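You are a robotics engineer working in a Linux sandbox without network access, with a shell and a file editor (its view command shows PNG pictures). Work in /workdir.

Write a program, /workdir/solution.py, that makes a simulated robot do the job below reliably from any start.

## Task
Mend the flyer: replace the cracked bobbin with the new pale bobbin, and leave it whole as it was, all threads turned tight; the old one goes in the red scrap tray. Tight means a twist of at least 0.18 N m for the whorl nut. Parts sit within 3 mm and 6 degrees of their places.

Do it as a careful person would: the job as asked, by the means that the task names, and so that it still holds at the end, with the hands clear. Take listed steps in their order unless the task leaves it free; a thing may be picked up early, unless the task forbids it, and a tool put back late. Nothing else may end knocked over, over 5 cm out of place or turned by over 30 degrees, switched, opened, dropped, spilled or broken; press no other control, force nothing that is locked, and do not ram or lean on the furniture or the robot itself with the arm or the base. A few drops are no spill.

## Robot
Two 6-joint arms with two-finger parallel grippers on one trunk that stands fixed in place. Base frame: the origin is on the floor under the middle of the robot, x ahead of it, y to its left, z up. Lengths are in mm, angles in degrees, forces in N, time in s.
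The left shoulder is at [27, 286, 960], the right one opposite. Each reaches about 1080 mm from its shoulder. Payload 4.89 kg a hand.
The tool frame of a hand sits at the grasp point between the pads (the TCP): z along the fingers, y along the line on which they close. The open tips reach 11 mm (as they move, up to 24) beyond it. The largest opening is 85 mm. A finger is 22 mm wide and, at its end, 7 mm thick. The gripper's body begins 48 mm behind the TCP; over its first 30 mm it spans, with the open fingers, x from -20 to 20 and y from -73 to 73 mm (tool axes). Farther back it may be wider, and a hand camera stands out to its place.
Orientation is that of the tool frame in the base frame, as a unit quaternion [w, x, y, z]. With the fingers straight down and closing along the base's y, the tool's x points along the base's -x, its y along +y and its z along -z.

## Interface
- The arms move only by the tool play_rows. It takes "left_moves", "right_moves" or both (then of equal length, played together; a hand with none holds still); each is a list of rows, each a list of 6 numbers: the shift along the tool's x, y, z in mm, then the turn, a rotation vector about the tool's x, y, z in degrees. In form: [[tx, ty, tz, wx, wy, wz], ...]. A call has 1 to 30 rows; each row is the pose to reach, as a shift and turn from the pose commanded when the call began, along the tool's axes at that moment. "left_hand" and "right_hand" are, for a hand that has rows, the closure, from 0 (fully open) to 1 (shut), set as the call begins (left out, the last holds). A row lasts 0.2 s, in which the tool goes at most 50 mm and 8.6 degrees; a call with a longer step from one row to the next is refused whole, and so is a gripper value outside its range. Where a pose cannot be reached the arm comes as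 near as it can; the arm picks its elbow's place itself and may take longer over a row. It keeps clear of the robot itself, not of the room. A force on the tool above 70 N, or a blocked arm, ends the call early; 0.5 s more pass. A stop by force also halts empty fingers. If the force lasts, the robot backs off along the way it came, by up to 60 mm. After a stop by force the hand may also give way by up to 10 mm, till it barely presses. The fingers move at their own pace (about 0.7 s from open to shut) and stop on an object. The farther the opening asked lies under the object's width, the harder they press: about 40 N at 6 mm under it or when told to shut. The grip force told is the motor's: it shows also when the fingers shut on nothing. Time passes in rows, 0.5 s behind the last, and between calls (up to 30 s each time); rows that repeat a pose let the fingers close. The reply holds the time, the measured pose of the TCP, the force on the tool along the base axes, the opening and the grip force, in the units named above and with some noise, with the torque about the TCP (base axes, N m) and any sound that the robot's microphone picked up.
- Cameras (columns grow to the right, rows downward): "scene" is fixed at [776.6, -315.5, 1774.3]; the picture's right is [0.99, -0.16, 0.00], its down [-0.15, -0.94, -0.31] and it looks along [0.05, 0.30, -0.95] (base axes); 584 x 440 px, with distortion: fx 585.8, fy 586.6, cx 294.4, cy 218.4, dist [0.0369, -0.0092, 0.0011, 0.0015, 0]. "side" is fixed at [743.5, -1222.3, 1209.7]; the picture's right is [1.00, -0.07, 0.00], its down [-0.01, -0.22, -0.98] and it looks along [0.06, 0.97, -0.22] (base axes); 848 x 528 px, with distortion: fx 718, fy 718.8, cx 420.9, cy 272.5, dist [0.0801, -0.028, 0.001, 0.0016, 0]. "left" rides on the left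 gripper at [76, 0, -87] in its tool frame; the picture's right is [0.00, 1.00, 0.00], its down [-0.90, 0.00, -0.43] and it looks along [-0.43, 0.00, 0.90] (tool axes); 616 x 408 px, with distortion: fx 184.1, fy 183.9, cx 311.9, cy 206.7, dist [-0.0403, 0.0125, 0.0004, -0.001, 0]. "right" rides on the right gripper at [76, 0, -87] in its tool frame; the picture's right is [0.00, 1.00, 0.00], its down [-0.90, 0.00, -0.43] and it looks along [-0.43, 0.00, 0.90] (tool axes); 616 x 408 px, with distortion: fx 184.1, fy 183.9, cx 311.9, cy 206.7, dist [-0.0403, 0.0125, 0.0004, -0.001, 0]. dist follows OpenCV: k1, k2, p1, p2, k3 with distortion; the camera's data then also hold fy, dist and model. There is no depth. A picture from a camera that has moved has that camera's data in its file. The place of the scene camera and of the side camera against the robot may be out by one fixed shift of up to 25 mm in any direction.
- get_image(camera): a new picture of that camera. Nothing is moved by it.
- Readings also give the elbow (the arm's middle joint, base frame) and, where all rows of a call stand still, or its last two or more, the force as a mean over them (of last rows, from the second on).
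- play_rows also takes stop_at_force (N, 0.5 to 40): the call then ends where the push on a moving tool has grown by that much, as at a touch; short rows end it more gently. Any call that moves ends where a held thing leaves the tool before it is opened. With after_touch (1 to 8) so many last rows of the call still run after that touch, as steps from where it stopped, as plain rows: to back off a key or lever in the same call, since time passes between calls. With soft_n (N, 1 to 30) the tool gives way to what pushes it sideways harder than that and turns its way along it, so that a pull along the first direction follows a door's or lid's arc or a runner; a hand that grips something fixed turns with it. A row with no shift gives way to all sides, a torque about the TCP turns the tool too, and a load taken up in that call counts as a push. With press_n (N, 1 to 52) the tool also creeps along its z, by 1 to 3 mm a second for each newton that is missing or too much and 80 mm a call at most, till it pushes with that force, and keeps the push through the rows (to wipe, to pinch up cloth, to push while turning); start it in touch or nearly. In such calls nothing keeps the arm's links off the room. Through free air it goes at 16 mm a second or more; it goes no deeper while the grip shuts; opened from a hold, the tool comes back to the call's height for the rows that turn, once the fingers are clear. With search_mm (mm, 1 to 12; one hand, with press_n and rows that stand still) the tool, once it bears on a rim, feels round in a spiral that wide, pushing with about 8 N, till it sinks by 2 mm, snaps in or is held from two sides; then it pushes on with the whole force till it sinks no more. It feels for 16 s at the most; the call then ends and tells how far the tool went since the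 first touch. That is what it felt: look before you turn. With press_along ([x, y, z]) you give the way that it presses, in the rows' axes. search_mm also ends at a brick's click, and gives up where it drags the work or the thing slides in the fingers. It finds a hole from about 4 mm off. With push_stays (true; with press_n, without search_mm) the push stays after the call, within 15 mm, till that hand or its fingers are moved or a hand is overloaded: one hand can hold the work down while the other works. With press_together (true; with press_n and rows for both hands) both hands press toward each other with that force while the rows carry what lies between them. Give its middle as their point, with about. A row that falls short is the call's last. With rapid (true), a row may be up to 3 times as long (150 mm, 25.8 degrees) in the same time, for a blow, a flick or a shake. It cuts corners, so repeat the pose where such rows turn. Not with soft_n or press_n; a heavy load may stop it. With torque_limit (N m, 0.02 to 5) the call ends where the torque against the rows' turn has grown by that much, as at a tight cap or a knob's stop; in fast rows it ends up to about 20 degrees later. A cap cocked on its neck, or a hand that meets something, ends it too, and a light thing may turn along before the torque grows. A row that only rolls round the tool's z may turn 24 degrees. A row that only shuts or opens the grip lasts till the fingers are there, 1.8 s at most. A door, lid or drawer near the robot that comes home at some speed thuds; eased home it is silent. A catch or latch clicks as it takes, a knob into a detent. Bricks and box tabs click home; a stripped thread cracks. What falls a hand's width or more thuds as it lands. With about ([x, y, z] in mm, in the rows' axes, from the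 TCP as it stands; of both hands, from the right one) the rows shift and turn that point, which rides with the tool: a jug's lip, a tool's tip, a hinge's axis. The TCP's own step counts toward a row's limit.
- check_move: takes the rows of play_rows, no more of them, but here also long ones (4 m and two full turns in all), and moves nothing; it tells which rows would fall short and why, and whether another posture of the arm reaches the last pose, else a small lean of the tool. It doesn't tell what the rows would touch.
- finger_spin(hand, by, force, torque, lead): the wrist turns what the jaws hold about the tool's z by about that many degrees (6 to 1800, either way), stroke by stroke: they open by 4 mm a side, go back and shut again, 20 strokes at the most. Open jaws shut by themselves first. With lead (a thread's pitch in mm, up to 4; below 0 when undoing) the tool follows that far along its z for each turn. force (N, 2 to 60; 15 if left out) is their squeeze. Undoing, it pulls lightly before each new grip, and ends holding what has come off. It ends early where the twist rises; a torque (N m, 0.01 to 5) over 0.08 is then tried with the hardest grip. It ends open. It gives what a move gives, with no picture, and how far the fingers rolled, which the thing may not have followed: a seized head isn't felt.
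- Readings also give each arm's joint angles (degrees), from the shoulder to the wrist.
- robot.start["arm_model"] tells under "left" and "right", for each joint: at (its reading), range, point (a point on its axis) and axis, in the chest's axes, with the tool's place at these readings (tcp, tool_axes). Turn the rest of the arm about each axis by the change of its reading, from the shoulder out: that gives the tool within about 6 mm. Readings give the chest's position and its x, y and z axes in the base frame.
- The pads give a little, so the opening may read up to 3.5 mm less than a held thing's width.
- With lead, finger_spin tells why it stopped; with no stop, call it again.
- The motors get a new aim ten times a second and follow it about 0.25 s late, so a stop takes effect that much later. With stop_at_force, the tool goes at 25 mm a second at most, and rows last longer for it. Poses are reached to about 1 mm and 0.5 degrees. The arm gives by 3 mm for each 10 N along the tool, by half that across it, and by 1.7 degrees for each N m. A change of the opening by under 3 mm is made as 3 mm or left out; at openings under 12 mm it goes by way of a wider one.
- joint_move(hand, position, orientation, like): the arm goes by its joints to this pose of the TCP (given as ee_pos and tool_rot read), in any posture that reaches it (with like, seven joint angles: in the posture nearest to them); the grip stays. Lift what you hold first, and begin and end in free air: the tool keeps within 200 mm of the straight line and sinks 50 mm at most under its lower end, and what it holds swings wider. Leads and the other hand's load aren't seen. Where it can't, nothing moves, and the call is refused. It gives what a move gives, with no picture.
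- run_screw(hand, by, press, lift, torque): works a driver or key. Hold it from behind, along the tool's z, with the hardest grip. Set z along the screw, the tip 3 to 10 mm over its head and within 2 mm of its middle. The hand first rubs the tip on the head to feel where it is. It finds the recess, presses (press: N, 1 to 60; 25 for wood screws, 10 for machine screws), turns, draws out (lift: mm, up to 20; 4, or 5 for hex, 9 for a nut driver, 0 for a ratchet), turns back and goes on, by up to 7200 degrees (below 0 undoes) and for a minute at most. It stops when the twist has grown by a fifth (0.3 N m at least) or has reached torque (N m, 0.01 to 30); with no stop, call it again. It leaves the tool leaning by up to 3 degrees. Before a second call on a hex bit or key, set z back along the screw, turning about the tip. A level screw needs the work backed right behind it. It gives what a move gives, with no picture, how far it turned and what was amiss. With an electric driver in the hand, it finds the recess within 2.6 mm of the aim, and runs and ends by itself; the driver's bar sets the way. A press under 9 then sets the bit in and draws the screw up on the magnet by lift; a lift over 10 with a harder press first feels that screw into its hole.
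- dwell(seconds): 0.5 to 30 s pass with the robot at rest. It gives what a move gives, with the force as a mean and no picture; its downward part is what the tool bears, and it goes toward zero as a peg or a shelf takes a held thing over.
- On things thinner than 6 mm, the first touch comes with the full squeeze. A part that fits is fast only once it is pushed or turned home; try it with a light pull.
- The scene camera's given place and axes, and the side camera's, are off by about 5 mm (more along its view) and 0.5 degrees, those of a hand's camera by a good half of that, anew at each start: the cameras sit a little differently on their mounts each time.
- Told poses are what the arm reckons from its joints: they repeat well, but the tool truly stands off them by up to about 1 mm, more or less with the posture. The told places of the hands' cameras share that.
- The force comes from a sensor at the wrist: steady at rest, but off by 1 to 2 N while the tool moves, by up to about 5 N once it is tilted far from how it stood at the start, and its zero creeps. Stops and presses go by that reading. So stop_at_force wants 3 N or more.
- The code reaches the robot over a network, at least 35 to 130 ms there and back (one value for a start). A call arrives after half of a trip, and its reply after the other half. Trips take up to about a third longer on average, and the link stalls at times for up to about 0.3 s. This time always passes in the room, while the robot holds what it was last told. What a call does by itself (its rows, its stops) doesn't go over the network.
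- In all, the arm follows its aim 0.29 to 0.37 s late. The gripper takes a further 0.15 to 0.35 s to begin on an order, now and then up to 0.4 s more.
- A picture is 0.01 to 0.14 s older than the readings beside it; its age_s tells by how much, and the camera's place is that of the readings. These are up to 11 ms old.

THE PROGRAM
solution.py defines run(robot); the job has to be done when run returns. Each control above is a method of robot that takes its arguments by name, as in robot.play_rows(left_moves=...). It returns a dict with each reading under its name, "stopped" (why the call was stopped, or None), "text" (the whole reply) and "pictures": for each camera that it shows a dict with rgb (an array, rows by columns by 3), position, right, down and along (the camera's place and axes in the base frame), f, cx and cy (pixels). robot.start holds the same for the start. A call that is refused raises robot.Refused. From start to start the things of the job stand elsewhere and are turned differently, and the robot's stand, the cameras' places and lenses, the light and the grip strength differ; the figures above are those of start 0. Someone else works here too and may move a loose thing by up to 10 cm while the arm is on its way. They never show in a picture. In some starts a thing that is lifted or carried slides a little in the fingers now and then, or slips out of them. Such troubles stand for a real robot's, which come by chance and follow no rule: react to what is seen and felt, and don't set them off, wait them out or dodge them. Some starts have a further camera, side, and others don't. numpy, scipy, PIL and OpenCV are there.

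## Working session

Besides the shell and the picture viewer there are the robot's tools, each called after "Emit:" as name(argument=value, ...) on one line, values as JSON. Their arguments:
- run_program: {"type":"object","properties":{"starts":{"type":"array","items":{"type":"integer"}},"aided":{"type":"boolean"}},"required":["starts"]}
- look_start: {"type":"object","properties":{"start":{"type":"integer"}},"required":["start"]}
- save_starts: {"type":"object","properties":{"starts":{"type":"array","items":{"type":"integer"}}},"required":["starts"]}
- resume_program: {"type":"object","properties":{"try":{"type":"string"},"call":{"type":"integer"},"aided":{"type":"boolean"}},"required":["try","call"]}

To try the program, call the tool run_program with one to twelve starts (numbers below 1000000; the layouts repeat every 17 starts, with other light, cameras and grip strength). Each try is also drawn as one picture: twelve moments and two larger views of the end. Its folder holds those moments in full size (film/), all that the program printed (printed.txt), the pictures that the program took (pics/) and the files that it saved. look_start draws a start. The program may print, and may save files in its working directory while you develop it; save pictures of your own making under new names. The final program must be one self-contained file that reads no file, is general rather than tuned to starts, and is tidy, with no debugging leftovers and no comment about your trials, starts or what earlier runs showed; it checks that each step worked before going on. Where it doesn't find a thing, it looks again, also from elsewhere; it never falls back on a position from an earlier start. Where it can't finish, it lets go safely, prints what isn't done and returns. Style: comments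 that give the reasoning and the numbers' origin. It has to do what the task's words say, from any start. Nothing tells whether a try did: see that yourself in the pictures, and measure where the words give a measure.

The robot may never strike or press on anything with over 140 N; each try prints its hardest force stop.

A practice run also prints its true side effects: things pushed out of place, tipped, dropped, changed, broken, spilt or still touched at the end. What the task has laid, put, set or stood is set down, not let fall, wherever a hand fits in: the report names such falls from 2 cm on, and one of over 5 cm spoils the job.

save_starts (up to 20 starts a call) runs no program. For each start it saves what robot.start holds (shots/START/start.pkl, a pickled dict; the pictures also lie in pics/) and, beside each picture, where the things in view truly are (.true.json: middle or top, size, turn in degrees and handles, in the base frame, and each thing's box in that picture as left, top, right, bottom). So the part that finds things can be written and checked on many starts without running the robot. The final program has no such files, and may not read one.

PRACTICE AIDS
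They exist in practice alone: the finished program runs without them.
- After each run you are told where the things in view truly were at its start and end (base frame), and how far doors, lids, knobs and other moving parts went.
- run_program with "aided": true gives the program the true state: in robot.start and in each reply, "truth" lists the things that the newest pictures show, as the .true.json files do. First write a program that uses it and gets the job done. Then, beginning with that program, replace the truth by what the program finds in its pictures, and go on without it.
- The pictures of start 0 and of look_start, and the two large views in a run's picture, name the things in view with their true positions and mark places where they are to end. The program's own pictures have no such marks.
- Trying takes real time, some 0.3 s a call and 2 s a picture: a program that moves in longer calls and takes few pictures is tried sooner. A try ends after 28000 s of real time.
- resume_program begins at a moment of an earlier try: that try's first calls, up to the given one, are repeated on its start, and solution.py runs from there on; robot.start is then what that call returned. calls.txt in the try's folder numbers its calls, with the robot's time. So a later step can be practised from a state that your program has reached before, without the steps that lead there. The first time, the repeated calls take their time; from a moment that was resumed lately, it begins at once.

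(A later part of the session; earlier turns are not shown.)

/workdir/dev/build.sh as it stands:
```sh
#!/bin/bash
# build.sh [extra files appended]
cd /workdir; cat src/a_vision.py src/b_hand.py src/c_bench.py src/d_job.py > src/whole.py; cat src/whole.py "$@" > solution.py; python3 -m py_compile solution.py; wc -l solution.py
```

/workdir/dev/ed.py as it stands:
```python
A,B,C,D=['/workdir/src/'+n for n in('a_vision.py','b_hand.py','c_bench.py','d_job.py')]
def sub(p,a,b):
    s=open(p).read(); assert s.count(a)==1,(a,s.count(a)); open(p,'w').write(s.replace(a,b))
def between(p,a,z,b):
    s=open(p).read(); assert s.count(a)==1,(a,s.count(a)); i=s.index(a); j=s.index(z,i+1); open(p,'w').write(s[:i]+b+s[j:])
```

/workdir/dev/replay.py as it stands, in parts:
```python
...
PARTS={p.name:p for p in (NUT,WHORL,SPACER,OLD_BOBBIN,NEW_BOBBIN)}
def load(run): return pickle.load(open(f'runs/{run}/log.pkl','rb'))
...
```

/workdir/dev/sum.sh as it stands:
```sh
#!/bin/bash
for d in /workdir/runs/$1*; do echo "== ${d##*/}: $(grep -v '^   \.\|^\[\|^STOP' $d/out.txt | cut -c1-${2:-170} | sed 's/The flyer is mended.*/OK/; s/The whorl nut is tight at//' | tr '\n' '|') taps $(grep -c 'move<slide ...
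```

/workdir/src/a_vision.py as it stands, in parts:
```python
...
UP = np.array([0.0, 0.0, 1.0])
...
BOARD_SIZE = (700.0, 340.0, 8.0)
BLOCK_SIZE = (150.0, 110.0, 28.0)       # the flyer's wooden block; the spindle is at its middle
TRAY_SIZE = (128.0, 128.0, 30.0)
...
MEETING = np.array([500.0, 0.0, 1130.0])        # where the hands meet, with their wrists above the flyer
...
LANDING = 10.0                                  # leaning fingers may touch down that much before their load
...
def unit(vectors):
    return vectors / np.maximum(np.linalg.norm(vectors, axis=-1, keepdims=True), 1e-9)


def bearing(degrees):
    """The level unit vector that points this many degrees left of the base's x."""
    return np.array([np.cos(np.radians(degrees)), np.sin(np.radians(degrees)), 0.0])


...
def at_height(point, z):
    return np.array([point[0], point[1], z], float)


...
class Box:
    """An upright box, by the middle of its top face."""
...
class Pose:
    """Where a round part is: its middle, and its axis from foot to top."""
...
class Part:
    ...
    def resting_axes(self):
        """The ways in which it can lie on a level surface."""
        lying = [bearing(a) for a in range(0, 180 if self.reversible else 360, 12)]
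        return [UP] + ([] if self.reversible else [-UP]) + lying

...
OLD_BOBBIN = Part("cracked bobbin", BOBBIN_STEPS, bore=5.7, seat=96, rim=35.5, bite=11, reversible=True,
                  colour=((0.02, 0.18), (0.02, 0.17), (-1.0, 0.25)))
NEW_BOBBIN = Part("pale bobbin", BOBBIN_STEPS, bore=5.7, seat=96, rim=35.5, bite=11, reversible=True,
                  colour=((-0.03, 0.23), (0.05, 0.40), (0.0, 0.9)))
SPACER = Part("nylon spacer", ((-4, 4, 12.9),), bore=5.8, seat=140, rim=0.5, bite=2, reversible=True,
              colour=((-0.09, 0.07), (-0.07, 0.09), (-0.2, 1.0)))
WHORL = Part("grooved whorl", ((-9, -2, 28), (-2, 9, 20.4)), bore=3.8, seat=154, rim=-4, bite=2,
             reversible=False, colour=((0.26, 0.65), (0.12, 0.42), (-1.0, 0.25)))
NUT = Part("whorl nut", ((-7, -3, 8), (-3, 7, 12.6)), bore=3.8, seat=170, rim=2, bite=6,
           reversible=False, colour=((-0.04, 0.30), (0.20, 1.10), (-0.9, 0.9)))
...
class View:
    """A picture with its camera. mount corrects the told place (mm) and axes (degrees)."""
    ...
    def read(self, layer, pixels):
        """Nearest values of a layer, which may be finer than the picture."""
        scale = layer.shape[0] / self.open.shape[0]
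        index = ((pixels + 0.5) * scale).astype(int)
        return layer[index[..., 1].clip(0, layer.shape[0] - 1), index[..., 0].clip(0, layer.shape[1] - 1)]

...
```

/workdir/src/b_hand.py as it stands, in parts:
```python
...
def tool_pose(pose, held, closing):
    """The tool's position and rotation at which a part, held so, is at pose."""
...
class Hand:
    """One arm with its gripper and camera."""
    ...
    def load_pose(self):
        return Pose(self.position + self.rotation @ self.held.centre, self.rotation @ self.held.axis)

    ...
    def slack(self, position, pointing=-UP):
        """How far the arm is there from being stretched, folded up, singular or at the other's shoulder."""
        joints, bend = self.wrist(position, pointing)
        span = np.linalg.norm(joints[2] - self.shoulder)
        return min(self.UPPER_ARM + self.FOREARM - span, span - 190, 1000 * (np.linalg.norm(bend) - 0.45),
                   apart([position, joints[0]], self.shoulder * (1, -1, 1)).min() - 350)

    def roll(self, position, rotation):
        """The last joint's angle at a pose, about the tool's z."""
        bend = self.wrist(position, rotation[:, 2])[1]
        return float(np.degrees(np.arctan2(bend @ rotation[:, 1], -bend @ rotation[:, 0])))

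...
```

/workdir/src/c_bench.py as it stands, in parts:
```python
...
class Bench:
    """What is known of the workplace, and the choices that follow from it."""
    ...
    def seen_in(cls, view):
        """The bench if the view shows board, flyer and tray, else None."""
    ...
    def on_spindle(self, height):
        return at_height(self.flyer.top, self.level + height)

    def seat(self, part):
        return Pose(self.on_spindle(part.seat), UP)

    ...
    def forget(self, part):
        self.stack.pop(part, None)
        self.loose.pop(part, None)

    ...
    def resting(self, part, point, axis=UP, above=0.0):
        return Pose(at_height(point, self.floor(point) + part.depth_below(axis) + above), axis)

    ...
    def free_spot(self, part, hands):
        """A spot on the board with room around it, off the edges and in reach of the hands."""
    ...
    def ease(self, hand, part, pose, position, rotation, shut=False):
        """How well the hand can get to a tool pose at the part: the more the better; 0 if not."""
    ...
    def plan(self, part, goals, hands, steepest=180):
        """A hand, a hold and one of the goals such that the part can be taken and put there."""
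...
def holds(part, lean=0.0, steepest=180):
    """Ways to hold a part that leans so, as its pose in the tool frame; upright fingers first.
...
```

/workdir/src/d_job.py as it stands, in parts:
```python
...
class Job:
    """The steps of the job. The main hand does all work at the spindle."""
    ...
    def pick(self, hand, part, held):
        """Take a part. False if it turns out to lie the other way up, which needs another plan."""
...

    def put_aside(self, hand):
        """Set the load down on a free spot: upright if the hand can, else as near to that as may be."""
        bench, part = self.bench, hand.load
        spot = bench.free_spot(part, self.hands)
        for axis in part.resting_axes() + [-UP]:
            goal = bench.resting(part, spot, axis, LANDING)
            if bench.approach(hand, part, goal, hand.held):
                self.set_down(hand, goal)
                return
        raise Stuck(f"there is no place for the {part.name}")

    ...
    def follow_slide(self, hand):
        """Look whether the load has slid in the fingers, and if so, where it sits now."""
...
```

```bash
cd /workdir && cat > dev/plans.py <<'E'
import sys; sys.path[:0]=['dev']
from replay import *
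import glob,json
def setup(s):
    class R: pass
    R.start=pickle.load(open(f'shots/{s}/start.pkl','rb'))
    T={}
    for f in glob.glob(f'shots/{s}/pics/*.true.json'):
        t=json.load(open(f)); T.update({x['name']:x for x in (t['things'] if isinstance(t,dict) else t)})
    bd=T['blue work board']
    b=Bench(Box(at_height(bd['centre'],748),bd['yaw'],BOARD_SIZE),Box(at_height(T['whorl nut']['centre'],776),T['spinning flyer']['yaw'],BLOCK_SIZE),Box(at_height(T['red scrap tray']['top'],778),T['red scrap tray']['yaw'],TRAY_SIZE))
    b.loose[NEW_BOBBIN]=Pose(np.array(T['pale bobbin']['centre']),UP)
    job=Job(R); job.bench=b; job.hands.sort(key=lambda h:-h.slack(b.on_spindle(202)))
    return job,b
def pitch(plan): return plan and plan[0].side[0]+str(round(np.degrees(np.arctan2(plan[1].axis[0],-plan[1].axis[2]))))
if __name__=='__main__':
  for s in range(17):
    job,b=setup(s); m=job.main; out=[]; t0=time.time()
    for part in (NUT,WHORL,SPACER):
        spot=b.free_spot(part,[m]); out.append(pitch(b.plan(part,[b.resting(part,spot,UP,LANDING)],[m],60))); b.forget(part); b.loose[part]=b.resting(part,spot)
    g=b.resting(OLD_BOBBIN,b.tray.top,UP,LANDING); out.append(pitch(b.plan(OLD_BOBBIN,[g],job.hands,60))); b.forget(OLD_BOBBIN); b.loose[OLD_BOBBIN]=b.resting(OLD_BOBBIN,b.tray.top)
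    ly=[]
    for part in (NEW_BOBBIN,SPACER,WHORL,NUT):
        out.append(pitch(b.plan(part,[b.seat(part)],[m],30)))
        spot=b.free_spot(part,job.hands)
        if part in (NEW_BOBBIN,NUT):
          for a in (0,60,120,180,240,300):
            b.loose[part]=b.resting(part,spot,bearing(a)); ly.append(pitch(b.plan(part,[b.resting(part,spot,UP,LANDING)],job.hands,70)))
        b.forget(part); b.stack[part]=part.seat
    ho=[]
    for giver,taker in (job.hands,job.hands[::-1]):
        part=WHORL; held=next(holds(part)); gh=next(holds(part,180)); best=0
        for heading, spin, side in product(range(30, 151, 10), range(0, 360, 45), (-1, 1)):
            pose = Pose(MEETING, bearing(heading * taker.sign)); closing = Rotation.from_rotvec(spin * pose.axis, degrees=True).apply(UP)
            best=max(best,min(b.ease(giver, part, pose, *tool_pose(pose, gh, closing)), b.ease(taker, part, pose, *tool_pose(pose, held, side * np.cross(pose.axis, closing)))))
        ho.append(round(best))
    print(s,*out,'|',*ly,'|',ho,round(time.time()-t0),flush=True)
E
python3 dev/plans.py
```

```text
Traceback (most recent call last):
  File "/workdir/dev/plans.py", line 18, in <module>
    job,b=setup(s); m=job.main; out=[]; t0=time.time()
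          ~~~~~^^^
  File "/workdir/dev/plans.py", line 10, in setup
    bd=T['blue work board']
       ~^^^^^^^^^^^^^^^^^^^
KeyError: 'blue work board'
```

```bash
cd /workdir && python3 - <<'E'
import sys; sys.path[:0]=['dev']
from ed import *
sub('dev/plans.py',"    bd=T['blue work board']\n","    bd=Bench.seen_in(View(R.start['pictures']['scene'])); bd=dict(centre=bd.board.top+T['whorl nut']['centre']-bd.flyer.top,yaw=bd.board.yaw)\n")
E
python3 dev/plans.py
```

```text
0 r0 r0 r0 r-20 r-20 r0 r0 r0 | None l-60 l-60 r-60 None None l-50 l60 r60 r60 r60 None | [45, 45] 9
1 r0 r0 r0 r-10 r-10 r0 r0 r0 | l-60 l-60 l-60 r-60 r-60 r-60 l-50 l60 r60 r60 r60 None | [45, 45] 6
2 l0 l0 l0 l-20 l0 l0 l0 l0 | None l-60 None r-60 l-60 r-60 l-50 l60 l60 l60 l60 None | [45, 45] 8
3 r0 r0 r0 r-30 r-20 r0 r0 r0 | l-60 l-60 r-60 r-60 r-60 r-60 None l60 r60 r60 r60 None | [45, 45] 9
4 r0 r0 r0 r0 r0 r0 r0 r0 | None r-60 r-60 None r-60 r-60 r-50 r60 r60 None None None | [40, 40] 5
5 l0 l0 l0 l-30 l0 l0 l0 l0 | l-60 l-60 l-60 l60 l-60 l-60 None l-60 l-60 l60 l-60 l-60 | [45, 45] 10
6 r0 r0 r0 r-20 r-10 r0 r0 r0 | r-60 r-60 r-60 r-60 r-60 r-60 None l60 r60 r60 r60 None | [45, 45] 10
7 r0 r0 r0 r0 r0 r0 r0 r0 | None None r-60 r-60 r-60 r-60 r60 r60 r60 r60 r60 None | [45, 44] 9
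8 r0 r0 r0 r0 r0 r0 r0 r0 | None None l-60 r-60 None r-60 l-50 l60 r-50 r-50 r-50 None | [45, 44] 10
9 r0 r0 r0 r-10 r0 r0 r0 r0 | None None r-60 r-60 r-60 r-60 l-60 l-60 r-60 r-60 r-60 None | [45, 44] 9
10 r0 r0 r0 r0 r0 r0 r0 r0 | None None r-60 r-60 r-60 r-60 r60 r60 r60 r60 r60 None | [45, 44] 7
11 r0 r0 r0 r-10 r-10 r0 r0 r0 | None r-60 r-60 r-60 r-60 r-60 r60 l-60 r60 r60 r60 None | [45, 45] 8
12 r0 r0 r0 r-10 r0 r0 r0 r0 | None None r-60 l-60 l-60 r-60 l-50 l60 r60 r60 r60 None | [45, 44] 8
13 l0 l0 l0 l-30 l0 l0 l0 l0 | l-60 l-60 None None l-60 l-60 None l-60 l-60 l60 l-60 l-60 | [45, 45] 8
14 l0 l0 l0 l-20 l0 l0 l0 l0 | None None l-60 l60 l-60 l-60 None l60 l60 l60 l60 l60 | [45, 45] 8
15 r0 r0 r0 r-10 r0 r0 r0 r0 | r-60 r-60 r-60 r-60 r-60 r-60 None None r60 r60 r60 None | [45, 44] 6
16 l0 l0 l0 r-20 l0 l0 l0 l0 | None l-60 l-60 l-60 l-60 l-60 l-60 l-60 l-60 l60 l-60 None | [45, 45] 16
```

```bash
cd /workdir && python3 - <<'E'
import sys; sys.path[:0]=['dev']
from ed import *
between(D,'    def put_aside(self, hand):','            goal = bench.resting(part, spot, axis, LANDING)\n            if bench','''    def put_aside(self, hand):
        """Set the load down on a free spot: upright if the hand can, else with its top toward the arm."""
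        bench, part = self.bench, hand.load
        spot = bench.free_spot(part, self.hands)
        best = 3 * UP + unit(hand.shoulder - spot)
        for axis in sorted(part.resting_axes() + [-UP], key=lambda axis: -axis @ best):
''')
import glob,re,numpy as np
for f in sorted(glob.glob('runs/01[012]*/out.txt')):
    o=[]
    for l in open(f):
        if '] follow_slide' in l:
            t=np.array(eval(re.search(r'truth (\[[^\]]*\])',l).group(1))); a=np.array(re.search(r' at \[([^\]]*)\]',l).group(1).split(),float)
            o.append(f'{np.linalg.norm((t-a)[:2]):.1f}/{(a-t)[2]:.1f}')
    print(f.split('/')[1],*o)
E
dev/sum.sh 01[012] 60 | sed -E 's/:.*taps/ taps/' | tr '\n' ' '
```

```text
010_start18 0.4/-0.2 0.6/-0.4 0.6/-0.5 0.7/-0.6
010_start19 0.8/-0.2 0.3/-0.2 1.0/-0.7 0.2/-0.3
010_start20 0.7/-0.1 1.2/0.7 0.9/0.7 1.1/0.9
010_start21 1.2/0.1 1.6/0.5 0.4/1.4 1.0/1.2
010_start23 0.4/1.2 1.5/1.5 0.2/1.0 0.5/1.0
010_start24 0.4/-0.4 0.3/-0.5 0.4/-0.3 1.0/0.3
010_start25
010_start26 0.9/1.4 1.0/0.4 0.6/1.0 0.7/1.3
010_start27 0.6/-0.3 0.8/0.0 1.3/0.1 1.0/0.4
010_start28 0.4/-0.2 0.7/0.6 1.0/0.3 0.9/0.0
010_start29 0.4/-0.7 0.7/0.0 0.2/-0.6 0.3/0.0
010_start30 0.4/0.4 0.4/-0.1 1.3/0.4 0.8/0.5
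011_start17
011_start18
011_start19 0.9/0.0 1.9/0.7 1.3/-0.3 0.8/0.2
011_start20 0.2/-0.4 1.2/0.9 1.6/0.6 0.9/1.0
011_start21 0.7/-0.2 0.9/0.7 1.0/-0.1 0.9/0.1
011_start22
011_start23
011_start24
011_start25
011_start26
011_start27
011_start28 1.1/0.2 3.2/-4.2 0.7/0.1 0.6/0.6
012_start17
012_start18 0.9/0.5 1.0/0.3 0.6/-0.2 0.2/0.0
012_start22 1.4/0.1
012_start23 1.3/1.3 0.1/1.2 0.9/1.5 1.0/1.3
012_start24
012_start25 1.3/0.6 0.9/0.5 1.3/0.7
012_start26 1.3/0.7 1.1/1.4 0.8/1.0 0.4/0.7
012_start27 0.7/0.3 0.9/0.4 0.4/-0.2 1.8/0.3
== 010_start18 taps 5 == 010_start19 taps 4 == 010_start20 taps 7 == 010_start21 taps 14 == 010_start23 taps 4 == 010_start24 taps 5 == 010_start25 taps 0 == 010_start26 taps 5 == 010_start27 taps 5 == 010_start28 taps 6 == 010_start29 taps 4 == 010_start30 taps 4 == 011_start17 taps 0 == 011_start18 taps 0 == 011_start19 taps 4 == 011_start20 taps 4 == 011_start21 taps 7 == 011_start22 taps 0 == 011_start23 taps 0 == 011_start24 taps 0 == 011_start25 taps 0 == 011_start26 taps 0 == 011_start27 taps 0 == 011_start28 taps 15 == 012_start17 taps 0 == 012_start18 taps 7 == 012_start22 taps 1 == 012_start23 taps 5 == 012_start24 taps 0 == 012_start25 taps 9 == 012_start26 taps 4 == 012_start27 taps 4 
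```

```bash
cd /workdir && dev/build.sh >/dev/null; cat > dev/t_slide.py <<'E'
import sys; sys.path[:0]=['dev']
from replay import *
import glob,re,os
start=pickle.load(open('shots/0/start.pkl','rb'))
res={}
if not os.path.exists('/tmp/slide.pkl'):
  S=[]
  for f in sorted(glob.glob('runs/01[012]*/out.txt')):
    run=f.split('/')[1]
    if 'follow_slide' not in open(f).read() or not os.path.exists(f'runs/{run}/log.pkl'): continue
    L=load(run)
    for l in open(f):
        if '] pick[' in l and ' held ' in l:
            m=re.search(r'held Pose\(\[([^\]]*)\],\[([^\]]*)\]',l); held=Pose(np.array(m.group(1).split(),float),unit(np.array(m.group(2).split(),float))); part=[p for n,p in PARTS.items() if n in l][0]
        if '] follow_slide' in l:
            n=int(re.match(r'\[\d+-(\d+)',l).group(1)); e=[x for x in L if x['n']==n][0]; S.append((run,part.name,held,e))
  pickle.dump(S,open('/tmp/slide.pkl','wb'))
for run,name,held,e in pickle.load(open('/tmp/slide.pkl','rb')):
    part=PARTS[name]
    class R:
        def get_image(camera): return {'pictures':{camera:e['pic']}}
    R.start=start; h=Hand(R,e['cam']); h.mount=e['mount']; s=e['cam']
    h.reply={s+'_ee_pos':e['p'],s+'_tool_rot':np.roll(Rotation.from_matrix(e['R']).as_quat(),1),s+'_finger_gap':e['gap'],s+'_grip_force':30,'stopped':None}
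    o=[]
    for d in ([0,0,0],[3,0,0],[-3,0,0],[0,0,-3],[6,0,0]):
        h.load=part; h.held=Pose(held.centre+d,held.axis); Job.follow_slide(None,h)
        err=(h.load_pose.centre-e['truth'][name]['centre'])@e['R']; o.append((err[0],err[2]))
    res.setdefault(name,[]).append(o)
    if abs(o[0][0])>1.8: print(run,name,np.array(o).T)
for k,v in res.items():
    v=np.abs(np.array(v)); print(k,len(v)); print(' x med',np.median(v[...,0],0),'max',v[...,0].max(0)); print(' z med',np.median(v[...,1],0),'max',v[...,1].max(0))
E
python3 dev/t_slide.py
```

```text
011_start28 nylon spacer [[-3.13 -3.13 -3.46 -0.46 -2.94]
 [ 4.17  4.17  4.3   1.3   3.9 ]]
pale bobbin 21
 x med [0.49 0.39 0.39 0.44 0.39] max [1.27 1.5  1.5  1.96 1.5 ]
 z med [0.32 0.59 0.59 0.98 0.59] max [1.4  2.42 2.42 3.6  2.42]
nylon spacer 20
 x med [0.59 0.46 0.46 1.42 0.46] max [3.13 3.13 3.46 2.42 2.94]
 z med [0.55 0.48 0.48 2.01 0.48] max [4.17 4.17 4.3  3.7  3.9 ]
grooved whorl 20
 x med [0.36 0.62 0.62 2.28 0.62] max [1.44 1.96 1.96 3.4  1.96]
 z med [0.55 0.56 0.56 2.25 0.51] max [1.61 1.61 1.61 4.5  1.61]
whorl nut 19
 x med [0.19 0.47 0.47 1.57 0.43] max [1.27 1.13 1.13 2.21 1.13]
 z med [0.5  0.34 0.34 1.57 0.34] max [1.3  1.11 1.11 2.59 1.2 ]
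```

```bash
cd /workdir && dev/build.sh dev/harness.py; du -sh runs; df -h /workdir | tail -1
```

```text
1550 solution.py
3.4G	runs
/dev/vda        252G  5.1G   77G   7% /
```

Emit:
run_program(starts=[22,31,32,33,34,35,36,37,38], aided=true)

```text
start 22: the program ran to its end; ended at 541 s after 318 calls; force stops 0; side effects: none; picture: runs/016_start22/film.png
truly, at the start (base frame, mm): spinning flyer middle [836.0, 161.0, 836.0], turned -47.0 degrees; pale bobbin middle [628.0, 354.0, 788.0], turned -19.0 degrees; nylon spacer middle [841.0, 165.0, 888.0], turned -47.0 degrees; grooved whorl middle [841.0, 165.0, 902.0], turned -47.0 degrees; whorl nut middle [841.0, 165.0, 918.0], turned -47.0 degrees; cracked bobbin middle [841.0, 165.0, 844.0], turned -47.0 degrees; red scrap tray top [968.0, -13.0, 752.0], turned -136.0 degrees
truly, at the end (base frame, mm): spinning flyer middle [836.0, 161.0, 836.0], turned -48.0 degrees; pale bobbin middle [841.0, 166.0, 844.0], turned -67.0 degrees; nylon spacer middle [841.0, 166.0, 888.0], turned -47.0 degrees; grooved whorl middle [841.0, 165.0, 902.0], turned -48.0 degrees; whorl nut middle [841.0, 165.0, 918.0], turned 36.0 degrees; cracked bobbin middle [966.0, -9.0, 792.0], turned -46.0 degrees; red scrap tray top [968.0, -13.0, 752.0], turned -136.0 degrees

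start 31: the program ran to its end; ended at 612 s after 347 calls; force stops 0; side effects: none; picture: runs/016_start31/film.png
truly, at the start (base frame, mm): spinning flyer middle [726.0, 4.0, 836.0], turned -23.0 degrees; pale bobbin middle [606.0, 237.0, 788.0], turned 135.0 degrees; nylon spacer middle [728.0, 10.0, 888.0], turned -23.0 degrees; grooved whorl middle [728.0, 10.0, 902.0], turned -23.0 degrees; whorl nut middle [728.0, 10.0, 918.0], turned -23.0 degrees; cracked bobbin middle [728.0, 10.0, 844.0], turned -23.0 degrees; red scrap tray top [871.0, -117.0, 752.0], turned -136.0 degrees; blue work board middle [668.0, 20.0, 744.0], turned -46.0 degrees; scrap tray middle [871.0, -117.0, 763.0], turned -46.0 degrees
truly, at the end (base frame, mm): spinning flyer middle [726.0, 6.0, 836.0], turned -23.0 degrees; pale bobbin middle [728.0, 12.0, 844.0], turned 120.0 degrees; nylon spacer middle [728.0, 12.0, 888.0], turned -31.0 degrees; grooved whorl middle [728.0, 11.0, 902.0], turned -22.0 degrees; whorl nut middle [728.0, 12.0, 918.0], turned 59.0 degrees; cracked bobbin middle [870.0, -113.0, 792.0], turned -23.0 degrees; red scrap tray top [871.0, -117.0, 752.0], turned -136.0 degrees

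start 32: the program ran to its end; ended at 605 s after 328 calls; force stops 0; side effects: none; picture: runs/016_start32/film.png
truly, at the start (base frame, mm): spinning flyer middle [798.0, -75.0, 836.0], turned -38.0 degrees; pale bobbin middle [712.0, 109.0, 788.0], turned -151.0 degrees; nylon spacer middle [802.0, -70.0, 888.0], turned -38.0 degrees; grooved whorl middle [802.0, -70.0, 902.0], turned -38.0 degrees; whorl nut middle [802.0, -70.0, 918.0], turned -38.0 degrees; cracked bobbin middle [802.0, -70.0, 844.0], turned -38.0 degrees; red scrap tray top [909.0, -193.0, 752.0], turned -132.0 degrees; blue work board middle [697.0, -69.0, 744.0], turned -42.0 degrees
truly, at the end (base frame, mm): spinning flyer middle [797.0, -75.0, 836.0], turned -39.0 degrees; pale bobbin middle [801.0, -71.0, 844.0], turned 148.0 degrees; nylon spacer middle [801.0, -70.0, 888.0], turned -32.0 degrees; grooved whorl middle [802.0, -70.0, 902.0], turned -50.0 degrees; whorl nut middle [802.0, -70.0, 918.0], turned 58.0 degrees; cracked bobbin middle [907.0, -194.0, 792.0], turned -38.0 degrees; red scrap tray top [909.0, -193.0, 752.0], turned -132.0 degrees

start 33: the program ran to its end; ended at 535 s after 310 calls; force stops 0; side effects: none; picture: runs/016_start33/film.png
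truly, at the start (base frame, mm): spinning flyer middle [720.0, 0.0, 836.0], turned -21.0 degrees; pale bobbin middle [652.0, 272.0, 788.0], turned -97.0 degrees; nylon spacer middle [723.0, 6.0, 888.0], turned -21.0 degrees; grooved whorl middle [723.0, 6.0, 902.0], turned -21.0 degrees; whorl nut middle [723.0, 6.0, 918.0], turned -21.0 degrees; cracked bobbin middle [723.0, 6.0, 844.0], turned -21.0 degrees; red scrap tray top [985.0, -125.0, 752.0], turned -133.0 degrees
truly, at the end (base frame, mm): spinning flyer middle [721.0, 0.0, 836.0], turned -21.0 degrees; pale bobbin middle [723.0, 7.0, 844.0], turned -143.0 degrees; nylon spacer middle [723.0, 6.0, 888.0], turned 10.0 degrees; grooved whorl middle [723.0, 6.0, 902.0], turned -22.0 degrees; whorl nut middle [723.0, 6.0, 918.0], turned 68.0 degrees; cracked bobbin middle [983.0, -125.0, 792.0], turned -6.0 degrees; red scrap tray top [985.0, -125.0, 752.0], turned -133.0 degrees

start 34: the program ran to its end; ended at 599 s after 322 calls; force stops 0; side effects: none; picture: runs/016_start34/film.png
truly, at the start (base frame, mm): spinning flyer middle [764.0, -48.0, 836.0], turned -45.0 degrees; pale bobbin middle [856.0, 84.0, 788.0], turned 9.0 degrees; nylon spacer middle [768.0, -43.0, 888.0], turned -45.0 degrees; grooved whorl middle [768.0, -43.0, 902.0], turned -45.0 degrees; whorl nut middle [768.0, -43.0, 918.0], turned -45.0 degrees; cracked bobbin middle [768.0, -43.0, 844.0], turned -45.0 degrees; red scrap tray top [953.0, -110.0, 752.0], turned -137.0 degrees
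truly, at the end (base frame, mm): spinning flyer middle [763.0, -49.0, 836.0], turned -46.0 degrees; pale bobbin middle [768.0, -45.0, 844.0], turned -29.0 degrees; nylon spacer middle [768.0, -44.0, 888.0], turned -46.0 degrees; grooved whorl middle [768.0, -45.0, 902.0], turned -42.0 degrees; whorl nut middle [768.0, -44.0, 918.0], turned 66.0 degrees; cracked bobbin middle [951.0, -110.0, 792.0], turned -30.0 degrees; red scrap tray top [953.0, -111.0, 752.0], turned -137.0 degrees

start 35: the program ran to its end; ended at 683 s after 436 calls; force stops 0; side effects: none; picture: runs/016_start35/film.png
truly, at the start (base frame, mm): spinning flyer middle [724.0, -13.0, 836.0], turned -41.0 degrees; pale bobbin middle [599.0, 256.0, 788.0], turned -136.0 degrees; nylon spacer middle [728.0, -8.0, 888.0], turned -41.0 degrees; grooved whorl middle [728.0, -8.0, 902.0], turned -41.0 degrees; whorl nut middle [728.0, -8.0, 918.0], turned -41.0 degrees; cracked bobbin middle [728.0, -8.0, 844.0], turned -41.0 degrees; red scrap tray top [905.0, -112.0, 752.0], turned -134.0 degrees
truly, at the end (base frame, mm): spinning flyer middle [724.0, -15.0, 836.0], turned -41.0 degrees; pale bobbin middle [728.0, -11.0, 844.0], turned 149.0 degrees; nylon spacer middle [727.0, -11.0, 888.0], turned -57.0 degrees; grooved whorl middle [728.0, -10.0, 902.0], turned -42.0 degrees; whorl nut middle [728.0, -10.0, 918.0], turned 68.0 degrees; cracked bobbin middle [901.0, -113.0, 792.0], turned -26.0 degrees; red scrap tray top [905.0, -112.0, 752.0], turned -134.0 degrees

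start 36: the program ran to its end; ended at 602 s after 340 calls; force stops 0; side effects: none; picture: runs/016_start36/film.png
truly, at the start (base frame, mm): spinning flyer middle [571.0, 34.0, 836.0], turned -92.0 degrees; pale bobbin middle [633.0, 187.0, 788.0], turned 16.0 degrees; nylon spacer middle [578.0, 34.0, 888.0], turned -92.0 degrees; grooved whorl middle [578.0, 34.0, 902.0], turned -92.0 degrees; whorl nut middle [578.0, 34.0, 918.0], turned -92.0 degrees; cracked bobbin middle [578.0, 34.0, 844.0], turned -92.0 degrees; red scrap tray top [871.0, -79.0, 752.0], turned -131.0 degrees; blue work board middle [658.0, 41.0, 744.0], turned -41.0 degrees
truly, at the end (base frame, mm): spinning flyer middle [571.0, 35.0, 836.0], turned -93.0 degrees; pale bobbin middle [578.0, 35.0, 844.0], turned -3.0 degrees; nylon spacer middle [578.0, 34.0, 888.0], turned -85.0 degrees; grooved whorl middle [577.0, 35.0, 902.0], turned -93.0 degrees; whorl nut middle [577.0, 34.0, 918.0], turned 24.0 degrees; cracked bobbin middle [871.0, -77.0, 792.0], turned -59.0 degrees; red scrap tray top [871.0, -79.0, 752.0], turned -131.0 degrees

start 37: the program ran to its end; ended at 507 s after 297 calls; force stops 0; side effects: none; picture: runs/016_start37/film.png
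truly, at the start (base frame, mm): spinning flyer middle [774.0, -63.0, 836.0], turned -55.0 degrees; pale bobbin middle [820.0, 126.0, 788.0], turned -27.0 degrees; nylon spacer middle [779.0, -59.0, 888.0], turned -55.0 degrees; grooved whorl middle [779.0, -59.0, 902.0], turned -55.0 degrees; whorl nut middle [779.0, -59.0, 918.0], turned -55.0 degrees; cracked bobbin middle [779.0, -59.0, 844.0], turned -55.0 degrees; red scrap tray top [1008.0, -133.0, 752.0], turned -133.0 degrees
truly, at the end (base frame, mm): spinning flyer middle [771.0, -64.0, 836.0], turned -56.0 degrees; pale bobbin middle [776.0, -60.0, 844.0], turned -89.0 degrees; nylon spacer middle [776.0, -60.0, 888.0], turned -60.0 degrees; grooved whorl middle [776.0, -60.0, 902.0], turned -58.0 degrees; whorl nut middle [776.0, -60.0, 918.0], turned 43.0 degrees; cracked bobbin middle [1005.0, -134.0, 792.0], turned -9.0 degrees; red scrap tray top [1008.0, -133.0, 752.0], turned -133.0 degrees

start 38: the program ran to its end; ended at 726 s after 374 calls; force stops 0; side effects: none; picture: runs/016_start38/film.png
truly, at the start (base frame, mm): spinning flyer middle [459.0, -477.0, 836.0], turned -130.0 degrees; pale bobbin middle [494.0, -318.0, 788.0], turned 117.0 degrees; nylon spacer middle [463.0, -481.0, 888.0], turned -130.0 degrees; grooved whorl middle [463.0, -481.0, 902.0], turned -130.0 degrees; whorl nut middle [463.0, -481.0, 918.0], turned -130.0 degrees; cracked bobbin middle [463.0, -481.0, 844.0], turned -130.0 degrees; red scrap tray top [486.0, -684.0, 752.0], turned 180.0 degrees; flyer leaflet middle [745.0, -546.0, 873.0], turned -86.0 degrees; scrap tray middle [486.0, -684.0, 763.0], turned -90.0 degrees; blue work board middle [437.0, -444.0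, 744.0], turned -90.0 degrees
truly, at the end (base frame, mm): spinning flyer middle [459.0, -477.0, 836.0], turned -130.0 degrees; pale bobbin middle [463.0, -481.0, 844.0], turned 145.0 degrees; nylon spacer middle [464.0, -481.0, 888.0], turned -133.0 degrees; grooved whorl middle [464.0, -481.0, 902.0], turned -131.0 degrees; whorl nut middle [464.0, -482.0, 918.0], turned -9.0 degrees; cracked bobbin middle [485.0, -683.0, 792.0], turned -145.0 degrees; red scrap tray top [486.0, -684.0, 752.0], turned 180.0 degrees; blue work board middle [438.0, -444.0, 744.0], turned -90.0 degrees
```

```bash
cd /workdir; dev/sum.sh 016; grep -h 'twist<unscrew' runs/016*/out.txt | sed -E 's/.*F\[[^,]*,[^,]*, ([^]]*)\] M([^ ]*).*/\1/' | sort -n | head -8 | tr '\n' ' '
```

```text
== 016_start22: NOTE 139 move<travel<set_down left hand out of reach, approached as far as the arm can: row 5 (row 5: joint 3 at its end (1 is at the shoulder); short by 5.0 mm and 0.0 d| 0.32 N m.|OK|cpu 28 calls 318 pics 40 clock 541.3| taps 7
== 016_start31: Setback: the nylon spacer is not in the fingers.| 0.30 N m.|OK|cpu 41 calls 347 pics 50 clock 611.9| taps 10
== 016_start32: Setback: the grooved whorl is not where it was.|Setback: the grooved whorl is not where it was.| 0.35 N m.|OK|cpu 54 calls 328 pics 50 clock 605.0| taps 5
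== 016_start33:  0.33 N m.|OK|cpu 26 calls 310 pics 40 clock 534.9| taps 4
== 016_start34: Setback: the whorl nut is not where it was.| 0.32 N m.|OK|cpu 39 calls 322 pics 45 clock 598.6| taps 4
== 016_start35: Setback: the grooved whorl has missed the spindle.| 0.31 N m.|OK|cpu 42 calls 436 pics 50 clock 683.1| taps 32
== 016_start36: Setback: the pale bobbin is not in the fingers.| 0.31 N m.|OK|cpu 48 calls 340 pics 48 clock 601.5| taps 4
== 016_start37:  0.34 N m.|OK|cpu 29 calls 297 pics 40 clock 507.2| taps 4
== 016_start38: Setback: the whorl nut is not in the fingers.| 0.34 N m.|OK|cpu 89 calls 374 pics 62 clock 726.0| taps 7
-1.2 -1.2 -1.0 -1.0 -1.0 -1.0 -0.8 -0.8 
```

View /workdir/runs/016_start35/film.png

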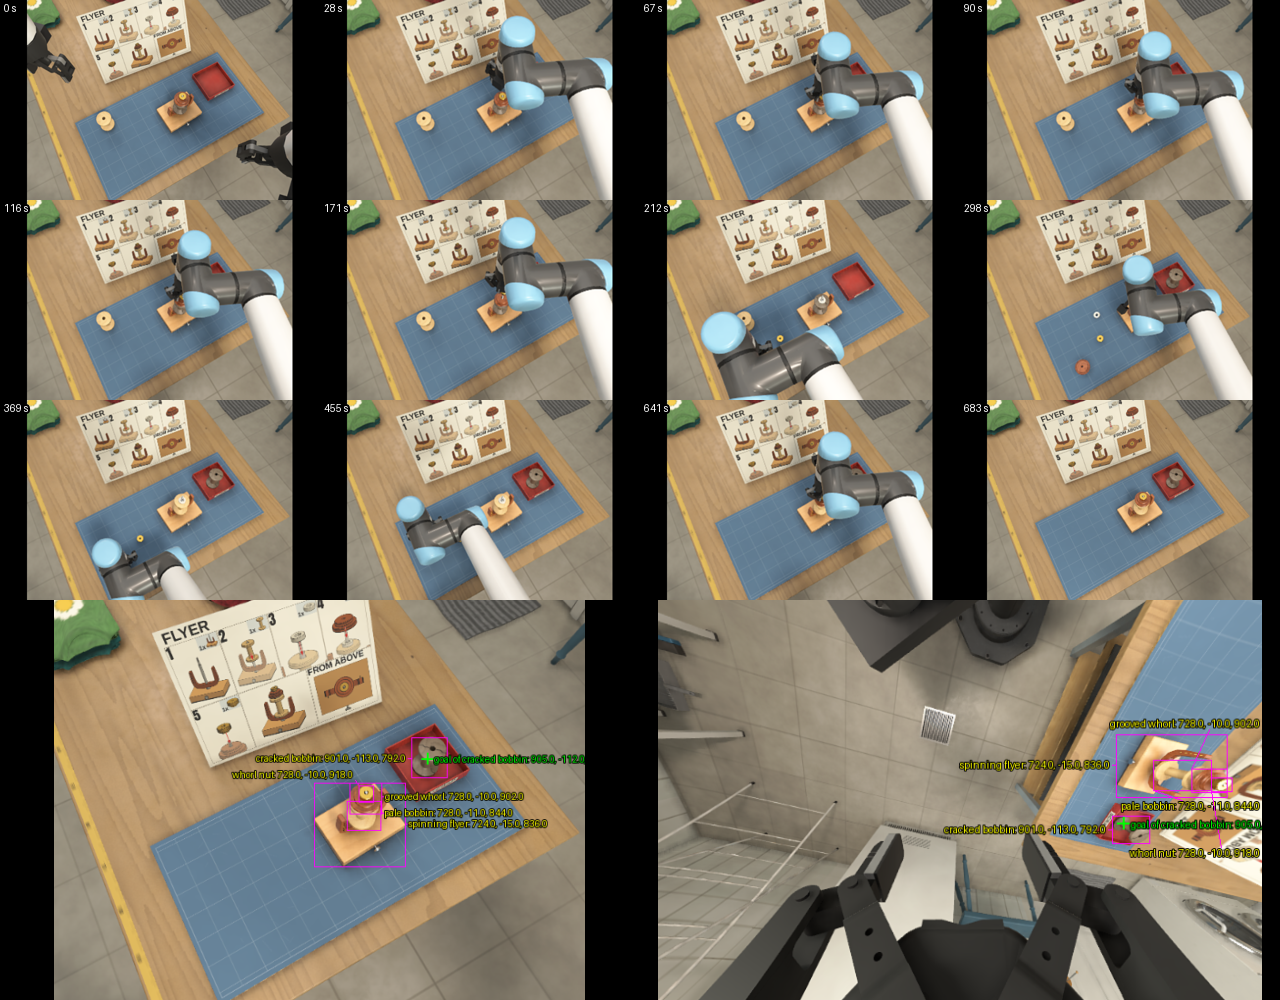

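```bash
cd /workdir && f=runs/016_start35/out.txt; a=$(grep -n '\] pick\[right,grooved' $f | sed -n 2p | cut -d: -f1); sed -n "$((a-6)),$((a+110))p" $f | grep -v 'move<settle\|move<slide_on<put_on' | sed -E 's/ +/ /g; s/Pose\(//g; s/stopped in row.*/STOP/' | cut -c1-200 | head -62
```

```text
 . 224 t362.1 r move<travel<pick n4 p[459.6, 140.3, 815.1] F[0.2, 1.3, -0.5] M0.01 gap71.5/0.1 j-1.8 
[224-225 t362.1] watch_part[right,grooved whorl,[459.6 140.3 756.7],[0. 0. 1.])] -> [459.4 140.7 756.7],[0. 0. 1.]) truth [459.0, 141.0, 757.0] 0
 . 226 t363.6 r move<pick<fetch n1 p[459.7, 140.3, 815.1] F[0.4, 1.2, -0.6] M0.01 gap71.5/0.0 j-1.8 
 . 227 t366.7 r move<feel<pick n12 p[459.7, 140.5, 771.1] F[0.3, 0.6, -0.7] M0.03 gap71.5/0.1 j-1.7 
 . 228 t368.9 r grip<pick<fetch n1 p[459.7, 140.6, 771.1] F[0.3, 1.3, -0.4] M0.03 gap53.1/39.5 j-1.7 
 . 230 t370.3 r move<pick<fetch n3 p[459.3, 140.3, 815.5] F[0.4, 1.2, -1.6] M0.01 gap53.1/38.9 j-1.7 
[221-230 t370.3] pick[right,grooved whorl,[ 0. 0. 13.7],[ 0. 0. -1.])] -> True truth [459.0, 140.0, 805.0] 0 held [ 0.2 -0.5 14.4],[ 0. -0.01 -1. ]) at [459.5 139.7 801.1]
 . 231 t371.8 r move<travel<slide_on n4 p[459.0, 140.0, 984.5] F[0.1, 1.4, -1.3] M0.01 gap53.1/39.0 j-1.6 
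 . 232 t373.9 r move<travel<slide_on n7 p[727.5, -9.6, 984.4] F[0.2, 1.9, -1.1] M0.03 gap53.1/39.8 j-8.2 
[233-233 t373.9] track[Box([727.2 -10.6 775.7],138.8)] -> True 
[234-235 t375.1] follow_slide[right] -> None truth [727.0, -10.0, 942.0] 0 held [-2. -0.5 13.9],[ 0. -0.01 -1. ]) at [729.5 -9.2 938.9]
[236-236 t375.1] track[Box([727.3 -10.2 775.7],138.9)] -> True 
 . 238 t378.2 r move<feel<slide_on n9 p[725.1, -10.8, 945.0] F[0.0, 1.0, 0.5] M0.03 gap53.1/39.5 j-8.0 STOP
 . 241 t381.3 r move<feel<slide_on n7 p[726.2, -10.8, 944.9] F[0.2, 1.2, -0.7] M0.03 gap53.1/39.4 j-8.2 STOP
 . 245 t385.2 r move<feel<slide_on n7 p[725.4, -9.6, 944.8] F[1.0, 2.0, 0.1] M0.02 gap53.1/39.2 j-8.1 STOP
 . 249 t389.1 r move<feel<slide_on n7 p[724.8, -9.8, 944.7] F[-0.1, 1.3, -1.1] M0.02 gap53.1/39.5 j-8.1 STOP
 . 253 t393.1 r move<feel<slide_on n7 p[724.2, -10.2, 944.7] F[-0.2, 1.4, 0.7] M0.01 gap53.1/39.3 j-8.3 STOP
 . 256 t396.1 r move<feel<slide_on n7 p[724.8, -12.0, 944.7] F[0.2, 1.2, 0.9] M0.0 gap53.1/39.5 j-8.3 STOP
 . 260 t400.0 r move<feel<slide_on n7 p[725.4, -11.8, 944.5] F[-0.2, 1.1, -0.6] M0.02 gap53.1/39.3 j-7.9 STOP
 . 264 t403.9 r move<feel<slide_on n7 p[727.2, -11.1, 944.5] F[-0.1, 1.2, -0.1] M0.01 gap53.1/40.2 j-8.4 STOP
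 . 267 t407.0 r move<feel<slide_on n7 p[727.3, -8.9, 943.2] F[1.8, 1.9, -2.0] M0.0 gap53.1/39.7 j-8.1 STOP
 . 271 t410.8 r move<feel<slide_on n7 p[724.9, -8.7, 944.7] F[0.3, 1.0, -0.1] M0.01 gap53.1/39.6 j-7.7 STOP
 . 275 t414.7 r move<feel<slide_on n7 p[724.9, -8.7, 944.4] F[0.3, 0.4, -0.3] M0.02 gap53.1/39.2 j-7.7 STOP
 . 279 t418.7 r move<feel<slide_on n7 p[724.0, -10.1, 944.5] F[0.6, 1.9, 0.2] M0.02 gap53.1/39.8 j-7.8 STOP
 . 282 t421.7 r move<feel<slide_on n7 p[723.0, -11.2, 944.5] F[0.1, 1.0, 0.4] M0.02 gap53.1/39.1 j-8.5 STOP
 . 285 t424.6 r move<feel<slide_on n7 p[724.6, -12.8, 944.5] F[0.5, 0.6, 0.0] M0.02 gap53.1/39.3 j-8.1 STOP
 . 288 t427.9 r move<feel<slide_on n7 p[725.5, -12.4, 944.4] F[0.2, 0.7, -1.1] M0.03 gap53.1/39.2 j-8.3 STOP
 . 291 t430.9 r move<feel<slide_on n7 p[726.8, -12.1, 944.7] F[0.2, 1.4, -0.8] M0.02 gap53.1/39.4 j-8.5 STOP
 . 295 t434.8 r move<feel<slide_on n7 p[727.9, -9.9, 943.4] F[-0.6, 2.3, -0.4] M0.0 gap53.1/39.5 j-7.7 STOP
 . 299 t439.9 r move<feel<slide_on n7 p[727.5, -8.9, 920.5] F[0.3, 0.4, -1.1] M0.04 gap53.1/39.1 j-8.2 
 . 300 t441.8 r move<feel<slide_on n6 p[727.5, -8.8, 912.6] F[-0.2, 0.9, 3.3] M0.03 gap53.1/39.4 j-7.9 
Setback: the grooved whorl has missed the spindle.
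[300-300 t441.8] free_spot[grooved whorl,[right,left]] -> [563.76 230.07 747.7 ] truth [727.0, -9.0, 902.0] 1
 . 301 t444.6 r move<feel<lift_off n9 p[727.4, -9.0, 949.2] F[0.0, 1.3, -1.3] M0.01 gap53.1/40.1 j-7.9 
 . 302 t445.6 r move<travel<set_down n1 p[726.8, -8.9, 985.4] F[0.9, 1.5, -1.2] M-0.01 gap53.1/39.0 j-7.9 
 . 303 t447.7 r move<travel<set_down n7 p[562.7, 228.7, 983.5] F[0.6, 1.0, -1.8] M0.01 gap53.1/39.4 j-1.7 
 . 304 t449.2 r move<travel<set_down n4 p[561.6, 229.9, 805.9] F[0.3, 1.7, -1.4] M0.02 gap53.1/39.4 j-2.2 
 . 305 t451.5 r move<feel<set_down n8 p[562.0, 229.0, 777.3] F[-0.6, 0.8, -1.4] M0.02 gap53.1/39.6 j-2.2 
 . 306 t453.4 r move<feel<set_down n19 p[561.7, 229.0, 768.5] F[-0.5, 0.2, -0.5] M0.04 gap53.1/39.5 j-2.2 STOP
 . 307 t454.7 r grip<let_go<set_down n1 p[561.7, 229.0, 768.5] F[-0.1, 0.5, -1.0] M0.03 gap72.5/0.0 j-2.2 
 . 308 t456.2 r move<let_go<set_down n4 p[561.5, 228.7, 813.4] F[0.0, 1.3, -1.7] M0.0 gap72.5/0.0 j-2.2 
[308-309 t456.2] watch_part[right,grooved whorl,[563.6 229.9 756.7],[0. 0. 1.])] -> [561.9 228.6 756.7],[0. 0. 1.]) truth [561.0, 229.0, 757.0] 0
[300-309 t456.2] set_down[right,[563.8 230.1 766.7],[0. 0. 1.])] -> None 
 . 310 t458.4 r move<travel<look_around n4 p[560.6, 229.0, 985.4] F[0.7, 0.7, -1.4] M0.0 gap72.5/0.0 j-2.1 
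 . 311 t462.3 r move<travel<look_around n16 p[561.4, 228.6, 984.1] F[1.0, 1.4, -1.6] M0.0 gap85.1/0.0 j-134.8 
 . 312 t463.6 r move<travel<look_around n3 p[562.0, 228.9, 876.0] F[0.9, 1.3, -0.8] M0.03 gap85.1/0.1 j-134.8 
 . 314 t465.2 r <genexpr><twist<look_around n4 p[561.7, 228.7, 875.9] F[0.4, 0.9, -0.8] M0.02 gap85.1/0.1 j-45.3 
 . 316 t466.8 r <genexpr><twist<look_around n4 p[562.0, 228.4, 875.9] F[0.3, 0.9, -1.2] M0.02 gap85.1/0.1 j45.0 
 . 318 t468.4 r <genexpr><twist<look_around n4 p[562.0, 228.1, 875.6] F[0.2, 0.7, -1.2] M0.0 gap85.1/0.0 j135.0 
[319-319 t468.4] find[grooved whorl,[],[561.5 228.7 813.4]] -> [561.5 228.1 756.7],[0. 0. 1.]) truth [561.0, 229.0, 757.0] 0
[309-319 t468.4] locate[grooved whorl] -> None truth [561.0, 229.0, 757.0] 0
[319-319 t468.4] plan[grooved whorl,1,[right],30] -> [right,[ 0. 0. 13.7],[ 0. 0. -1.]),[727.3 -10.2 901.7],[0. 0. 1.])] truth [561.0, 229.0, 757.0] 0
 . 320 t484.5 r move<travel<pick n3 p[560.6, 228.8, 984.3] F[0.5, 1.1, -1.4] M0.0 gap85.1/0.1 j135.0 
 . 321 t488.8 r move<travel<pick n17 p[561.7, 228.6, 985.0] F[0.2, 0.7, -1.0] M0.01 gap72.5/0.0 j-2.2 
 . 322 t490.3 r move<travel<pick n4 p[561.9, 227.7, 815.5] F[0.8, 1.0, -0.9] M0.04 gap72.5/0.0 j-2.2 
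[322-323 t490.3] watch_part[right,grooved whorl,[561.5 228.1 756.7],[0. 0. 1.])] -> [562. 228.4 756.7],[0. 0. 1.]) truth [561.0, 229.0, 757.0] 0
 . 324 t491.9 r move<pick<fetch n1 p[562.0, 227.9, 815.5] F[0.8, 1.1, -0.8] M0.02 gap72.5/0.2 j-2.2 
 . 325 t495.0 r move<feel<pick n12 p[561.6, 228.8, 770.3] F[0.2, 1.5, -0.8] M0.01 gap72.5/0.1 j-2.2 
 . 326 t497.1 r grip<pick<fetch n1 p[561.7, 228.7, 770.5] F[0.2, 1.7, -0.5] M0.02 gap53.1/39.9 j-2.2 
 . 328 t498.6 r move<pick<fetch n3 p[561.3, 228.5, 815.5] F[0.7, 0.9, -1.9] M0.0 gap53.1/39.5 j-2.2 
[319-328 t498.6] pick[right,grooved whorl,[ 0. 0. 13.7],[ 0. 0. -1.])] -> True truth [561.0, 228.0, 802.0] 0 held [-0.2 -0.3 13.8],[ 0. 0.01 -1. ]) at [561.6 228.5 801.7]
 . 329 t500.1 r move<travel<slide_on n4 p[561.7, 229.6, 984.6] F[0.7, 0.5, -1.7] M0.0 gap53.1/39.4 j-2.1 
```

```bash
cd /workdir && f=runs/016_start32/out.txt; grep -v '^   \.' $f | grep -B4 -A5 'not where' | sed -E 's/ +/ /g; s/Pose\(//g' | cut -c1-200; grep -B5 -A3 '^NOTE' runs/016_start22/out.txt | sed -E 's/ +/ /g; s/Pose\(//g' | cut -c1-200
```

```text
[183-184 t324.8] follow_slide[right] -> None truth [802.0, -70.0, 934.0] 0 held [-0.3 -0.2 21.9],[ 0.01 0. -1. ]) at [801.4 -69.8 934.9]
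[185-185 t324.8] track[Box([801.2 -70.1 776.3],141.9)] -> True 
[179-190 t334.1] slide_on[right,140] -> None 
[190-190 t334.1] plan[grooved whorl,1,[right],30] -> [right,[ 0. 0. 13.7],[ 0. 0. -1.]),[801.2 -70.1 902.3],[0. 0. 1.])] truth [562.0, 110.0, 757.0] 0
Setback: the grooved whorl is not where it was.
[206-206 t354.2] find[grooved whorl,[],[562.2 110.7 861.1]] -> [529.5 67.2 757.1],[ 0.13 -0.45 0.88]) truth [531.0, 63.0, 757.0] 0
[196-206 t354.2] locate[grooved whorl] -> None truth [531.0, 63.0, 757.0] 0
[206-206 t354.2] free_spot[grooved whorl,[right,left]] -> [561.62 110.79 748.3 ] truth [531.0, 63.0, 757.0] 0
[206-206 t354.2] plan[grooved whorl,1,[right,left]] -> [right,[-2. 0. 14.2],[-0.5 0. -0.87]),[561.6 110.8 767.3],[0. 0. 1.])] truth [531.0, 63.0, 757.0] 0
Setback: the grooved whorl is not where it was.
[223-223 t388.9] find[grooved whorl,[],[528. 71.9 861.3]] -> [531.1 62.9 757.3],[0. 0. 1.]) truth [531.0, 63.0, 757.0] 0
[212-223 t388.9] locate[grooved whorl] -> None truth [531.0, 63.0, 757.0] 0
[223-223 t388.9] plan[grooved whorl,1,[right],30] -> [right,[ 0. 0. 13.7],[ 0. 0. -1.]),[801.2 -70.1 902.3],[0. 0. 1.])] truth [531.0, 63.0, 757.0] 0
[226-227 t410.3] watch_part[right,grooved whorl,[531.1 62.9 757.3],[0. 0. 1.])] -> [531.3 62.9 757.3],[0. 0. 1.]) truth [531.0, 63.0, 757.0] 0
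[223-232 t418.8] pick[right,grooved whorl,[ 0. 0. 13.7],[ 0. 0. -1.])] -> True truth [531.0, 63.0, 801.0] 0 held [-0.9 -0.2 14.1],[-0. -0. -1.]) at [531.9 63.4 801.8]
[130-135 t240.8] pick[left,cracked bobbin,[17.7 0. 39.4],[-0.5 0. -0.87])] -> True truth [841.0, 165.0, 844.0] 0 held [17.7 -0.4 39.5],[-0.5 -0. -0.87]) at [841. 164.5 843.9]
 . 136 t245.4 l move<feel<lift_off n20 p[837.9, 167.4, 984.0] F[-0.3, -0.8, -0.9] M0.05 gap53.2/37.6 j-38.4 
 . 137 t247.3 l move<feel<lift_off n6 p[838.2, 167.4, 1012.9] F[0.1, -0.8, -1.7] M0.01 gap53.2/38.2 j-38.4 
 . 138 t248.1 l move<travel<set_down n1 p[837.8, 167.8, 1030.2] F[-0.2, -0.2, -1.1] M0.02 gap53.2/37.3 j-38.4 
 . 139 t250.7 l move<travel<set_down n5 p[960.8, -2.1, 1030.8] F[-0.1, -0.8, -0.8] M0.06 gap53.2/37.5 j-27.9 left hand out of reach, approached as far as the arm can: row 5 (row 5: joint 3 at its end 
NOTE 139 move<travel<set_down left hand out of reach, approached as far as the arm can: row 5 (row 5: joint 3 at its end (1 is at the shoulder); short by 5.0 mm and 0.0 degrees)
 . 140 t253.0 l move<travel<set_down n4 p[964.9, -6.9, 869.2] F[0.4, -0.2, -0.8] M0.02 gap53.2/38.2 j-27.6 
 . 141 t255.2 l move<feel<set_down n8 p[963.8, -6.5, 841.1] F[-0.1, -0.8, -0.8] M0.07 gap53.2/37.4 j-27.6 
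 . 142 t256.9 l move<feel<set_down n19 p[963.9, -6.3, 835.6] F[0.1, -1.1, -0.1] M0.05 gap53.2/37.3 j-27.6 stopped in row 6 (left hand): the force on the tool changed 
```

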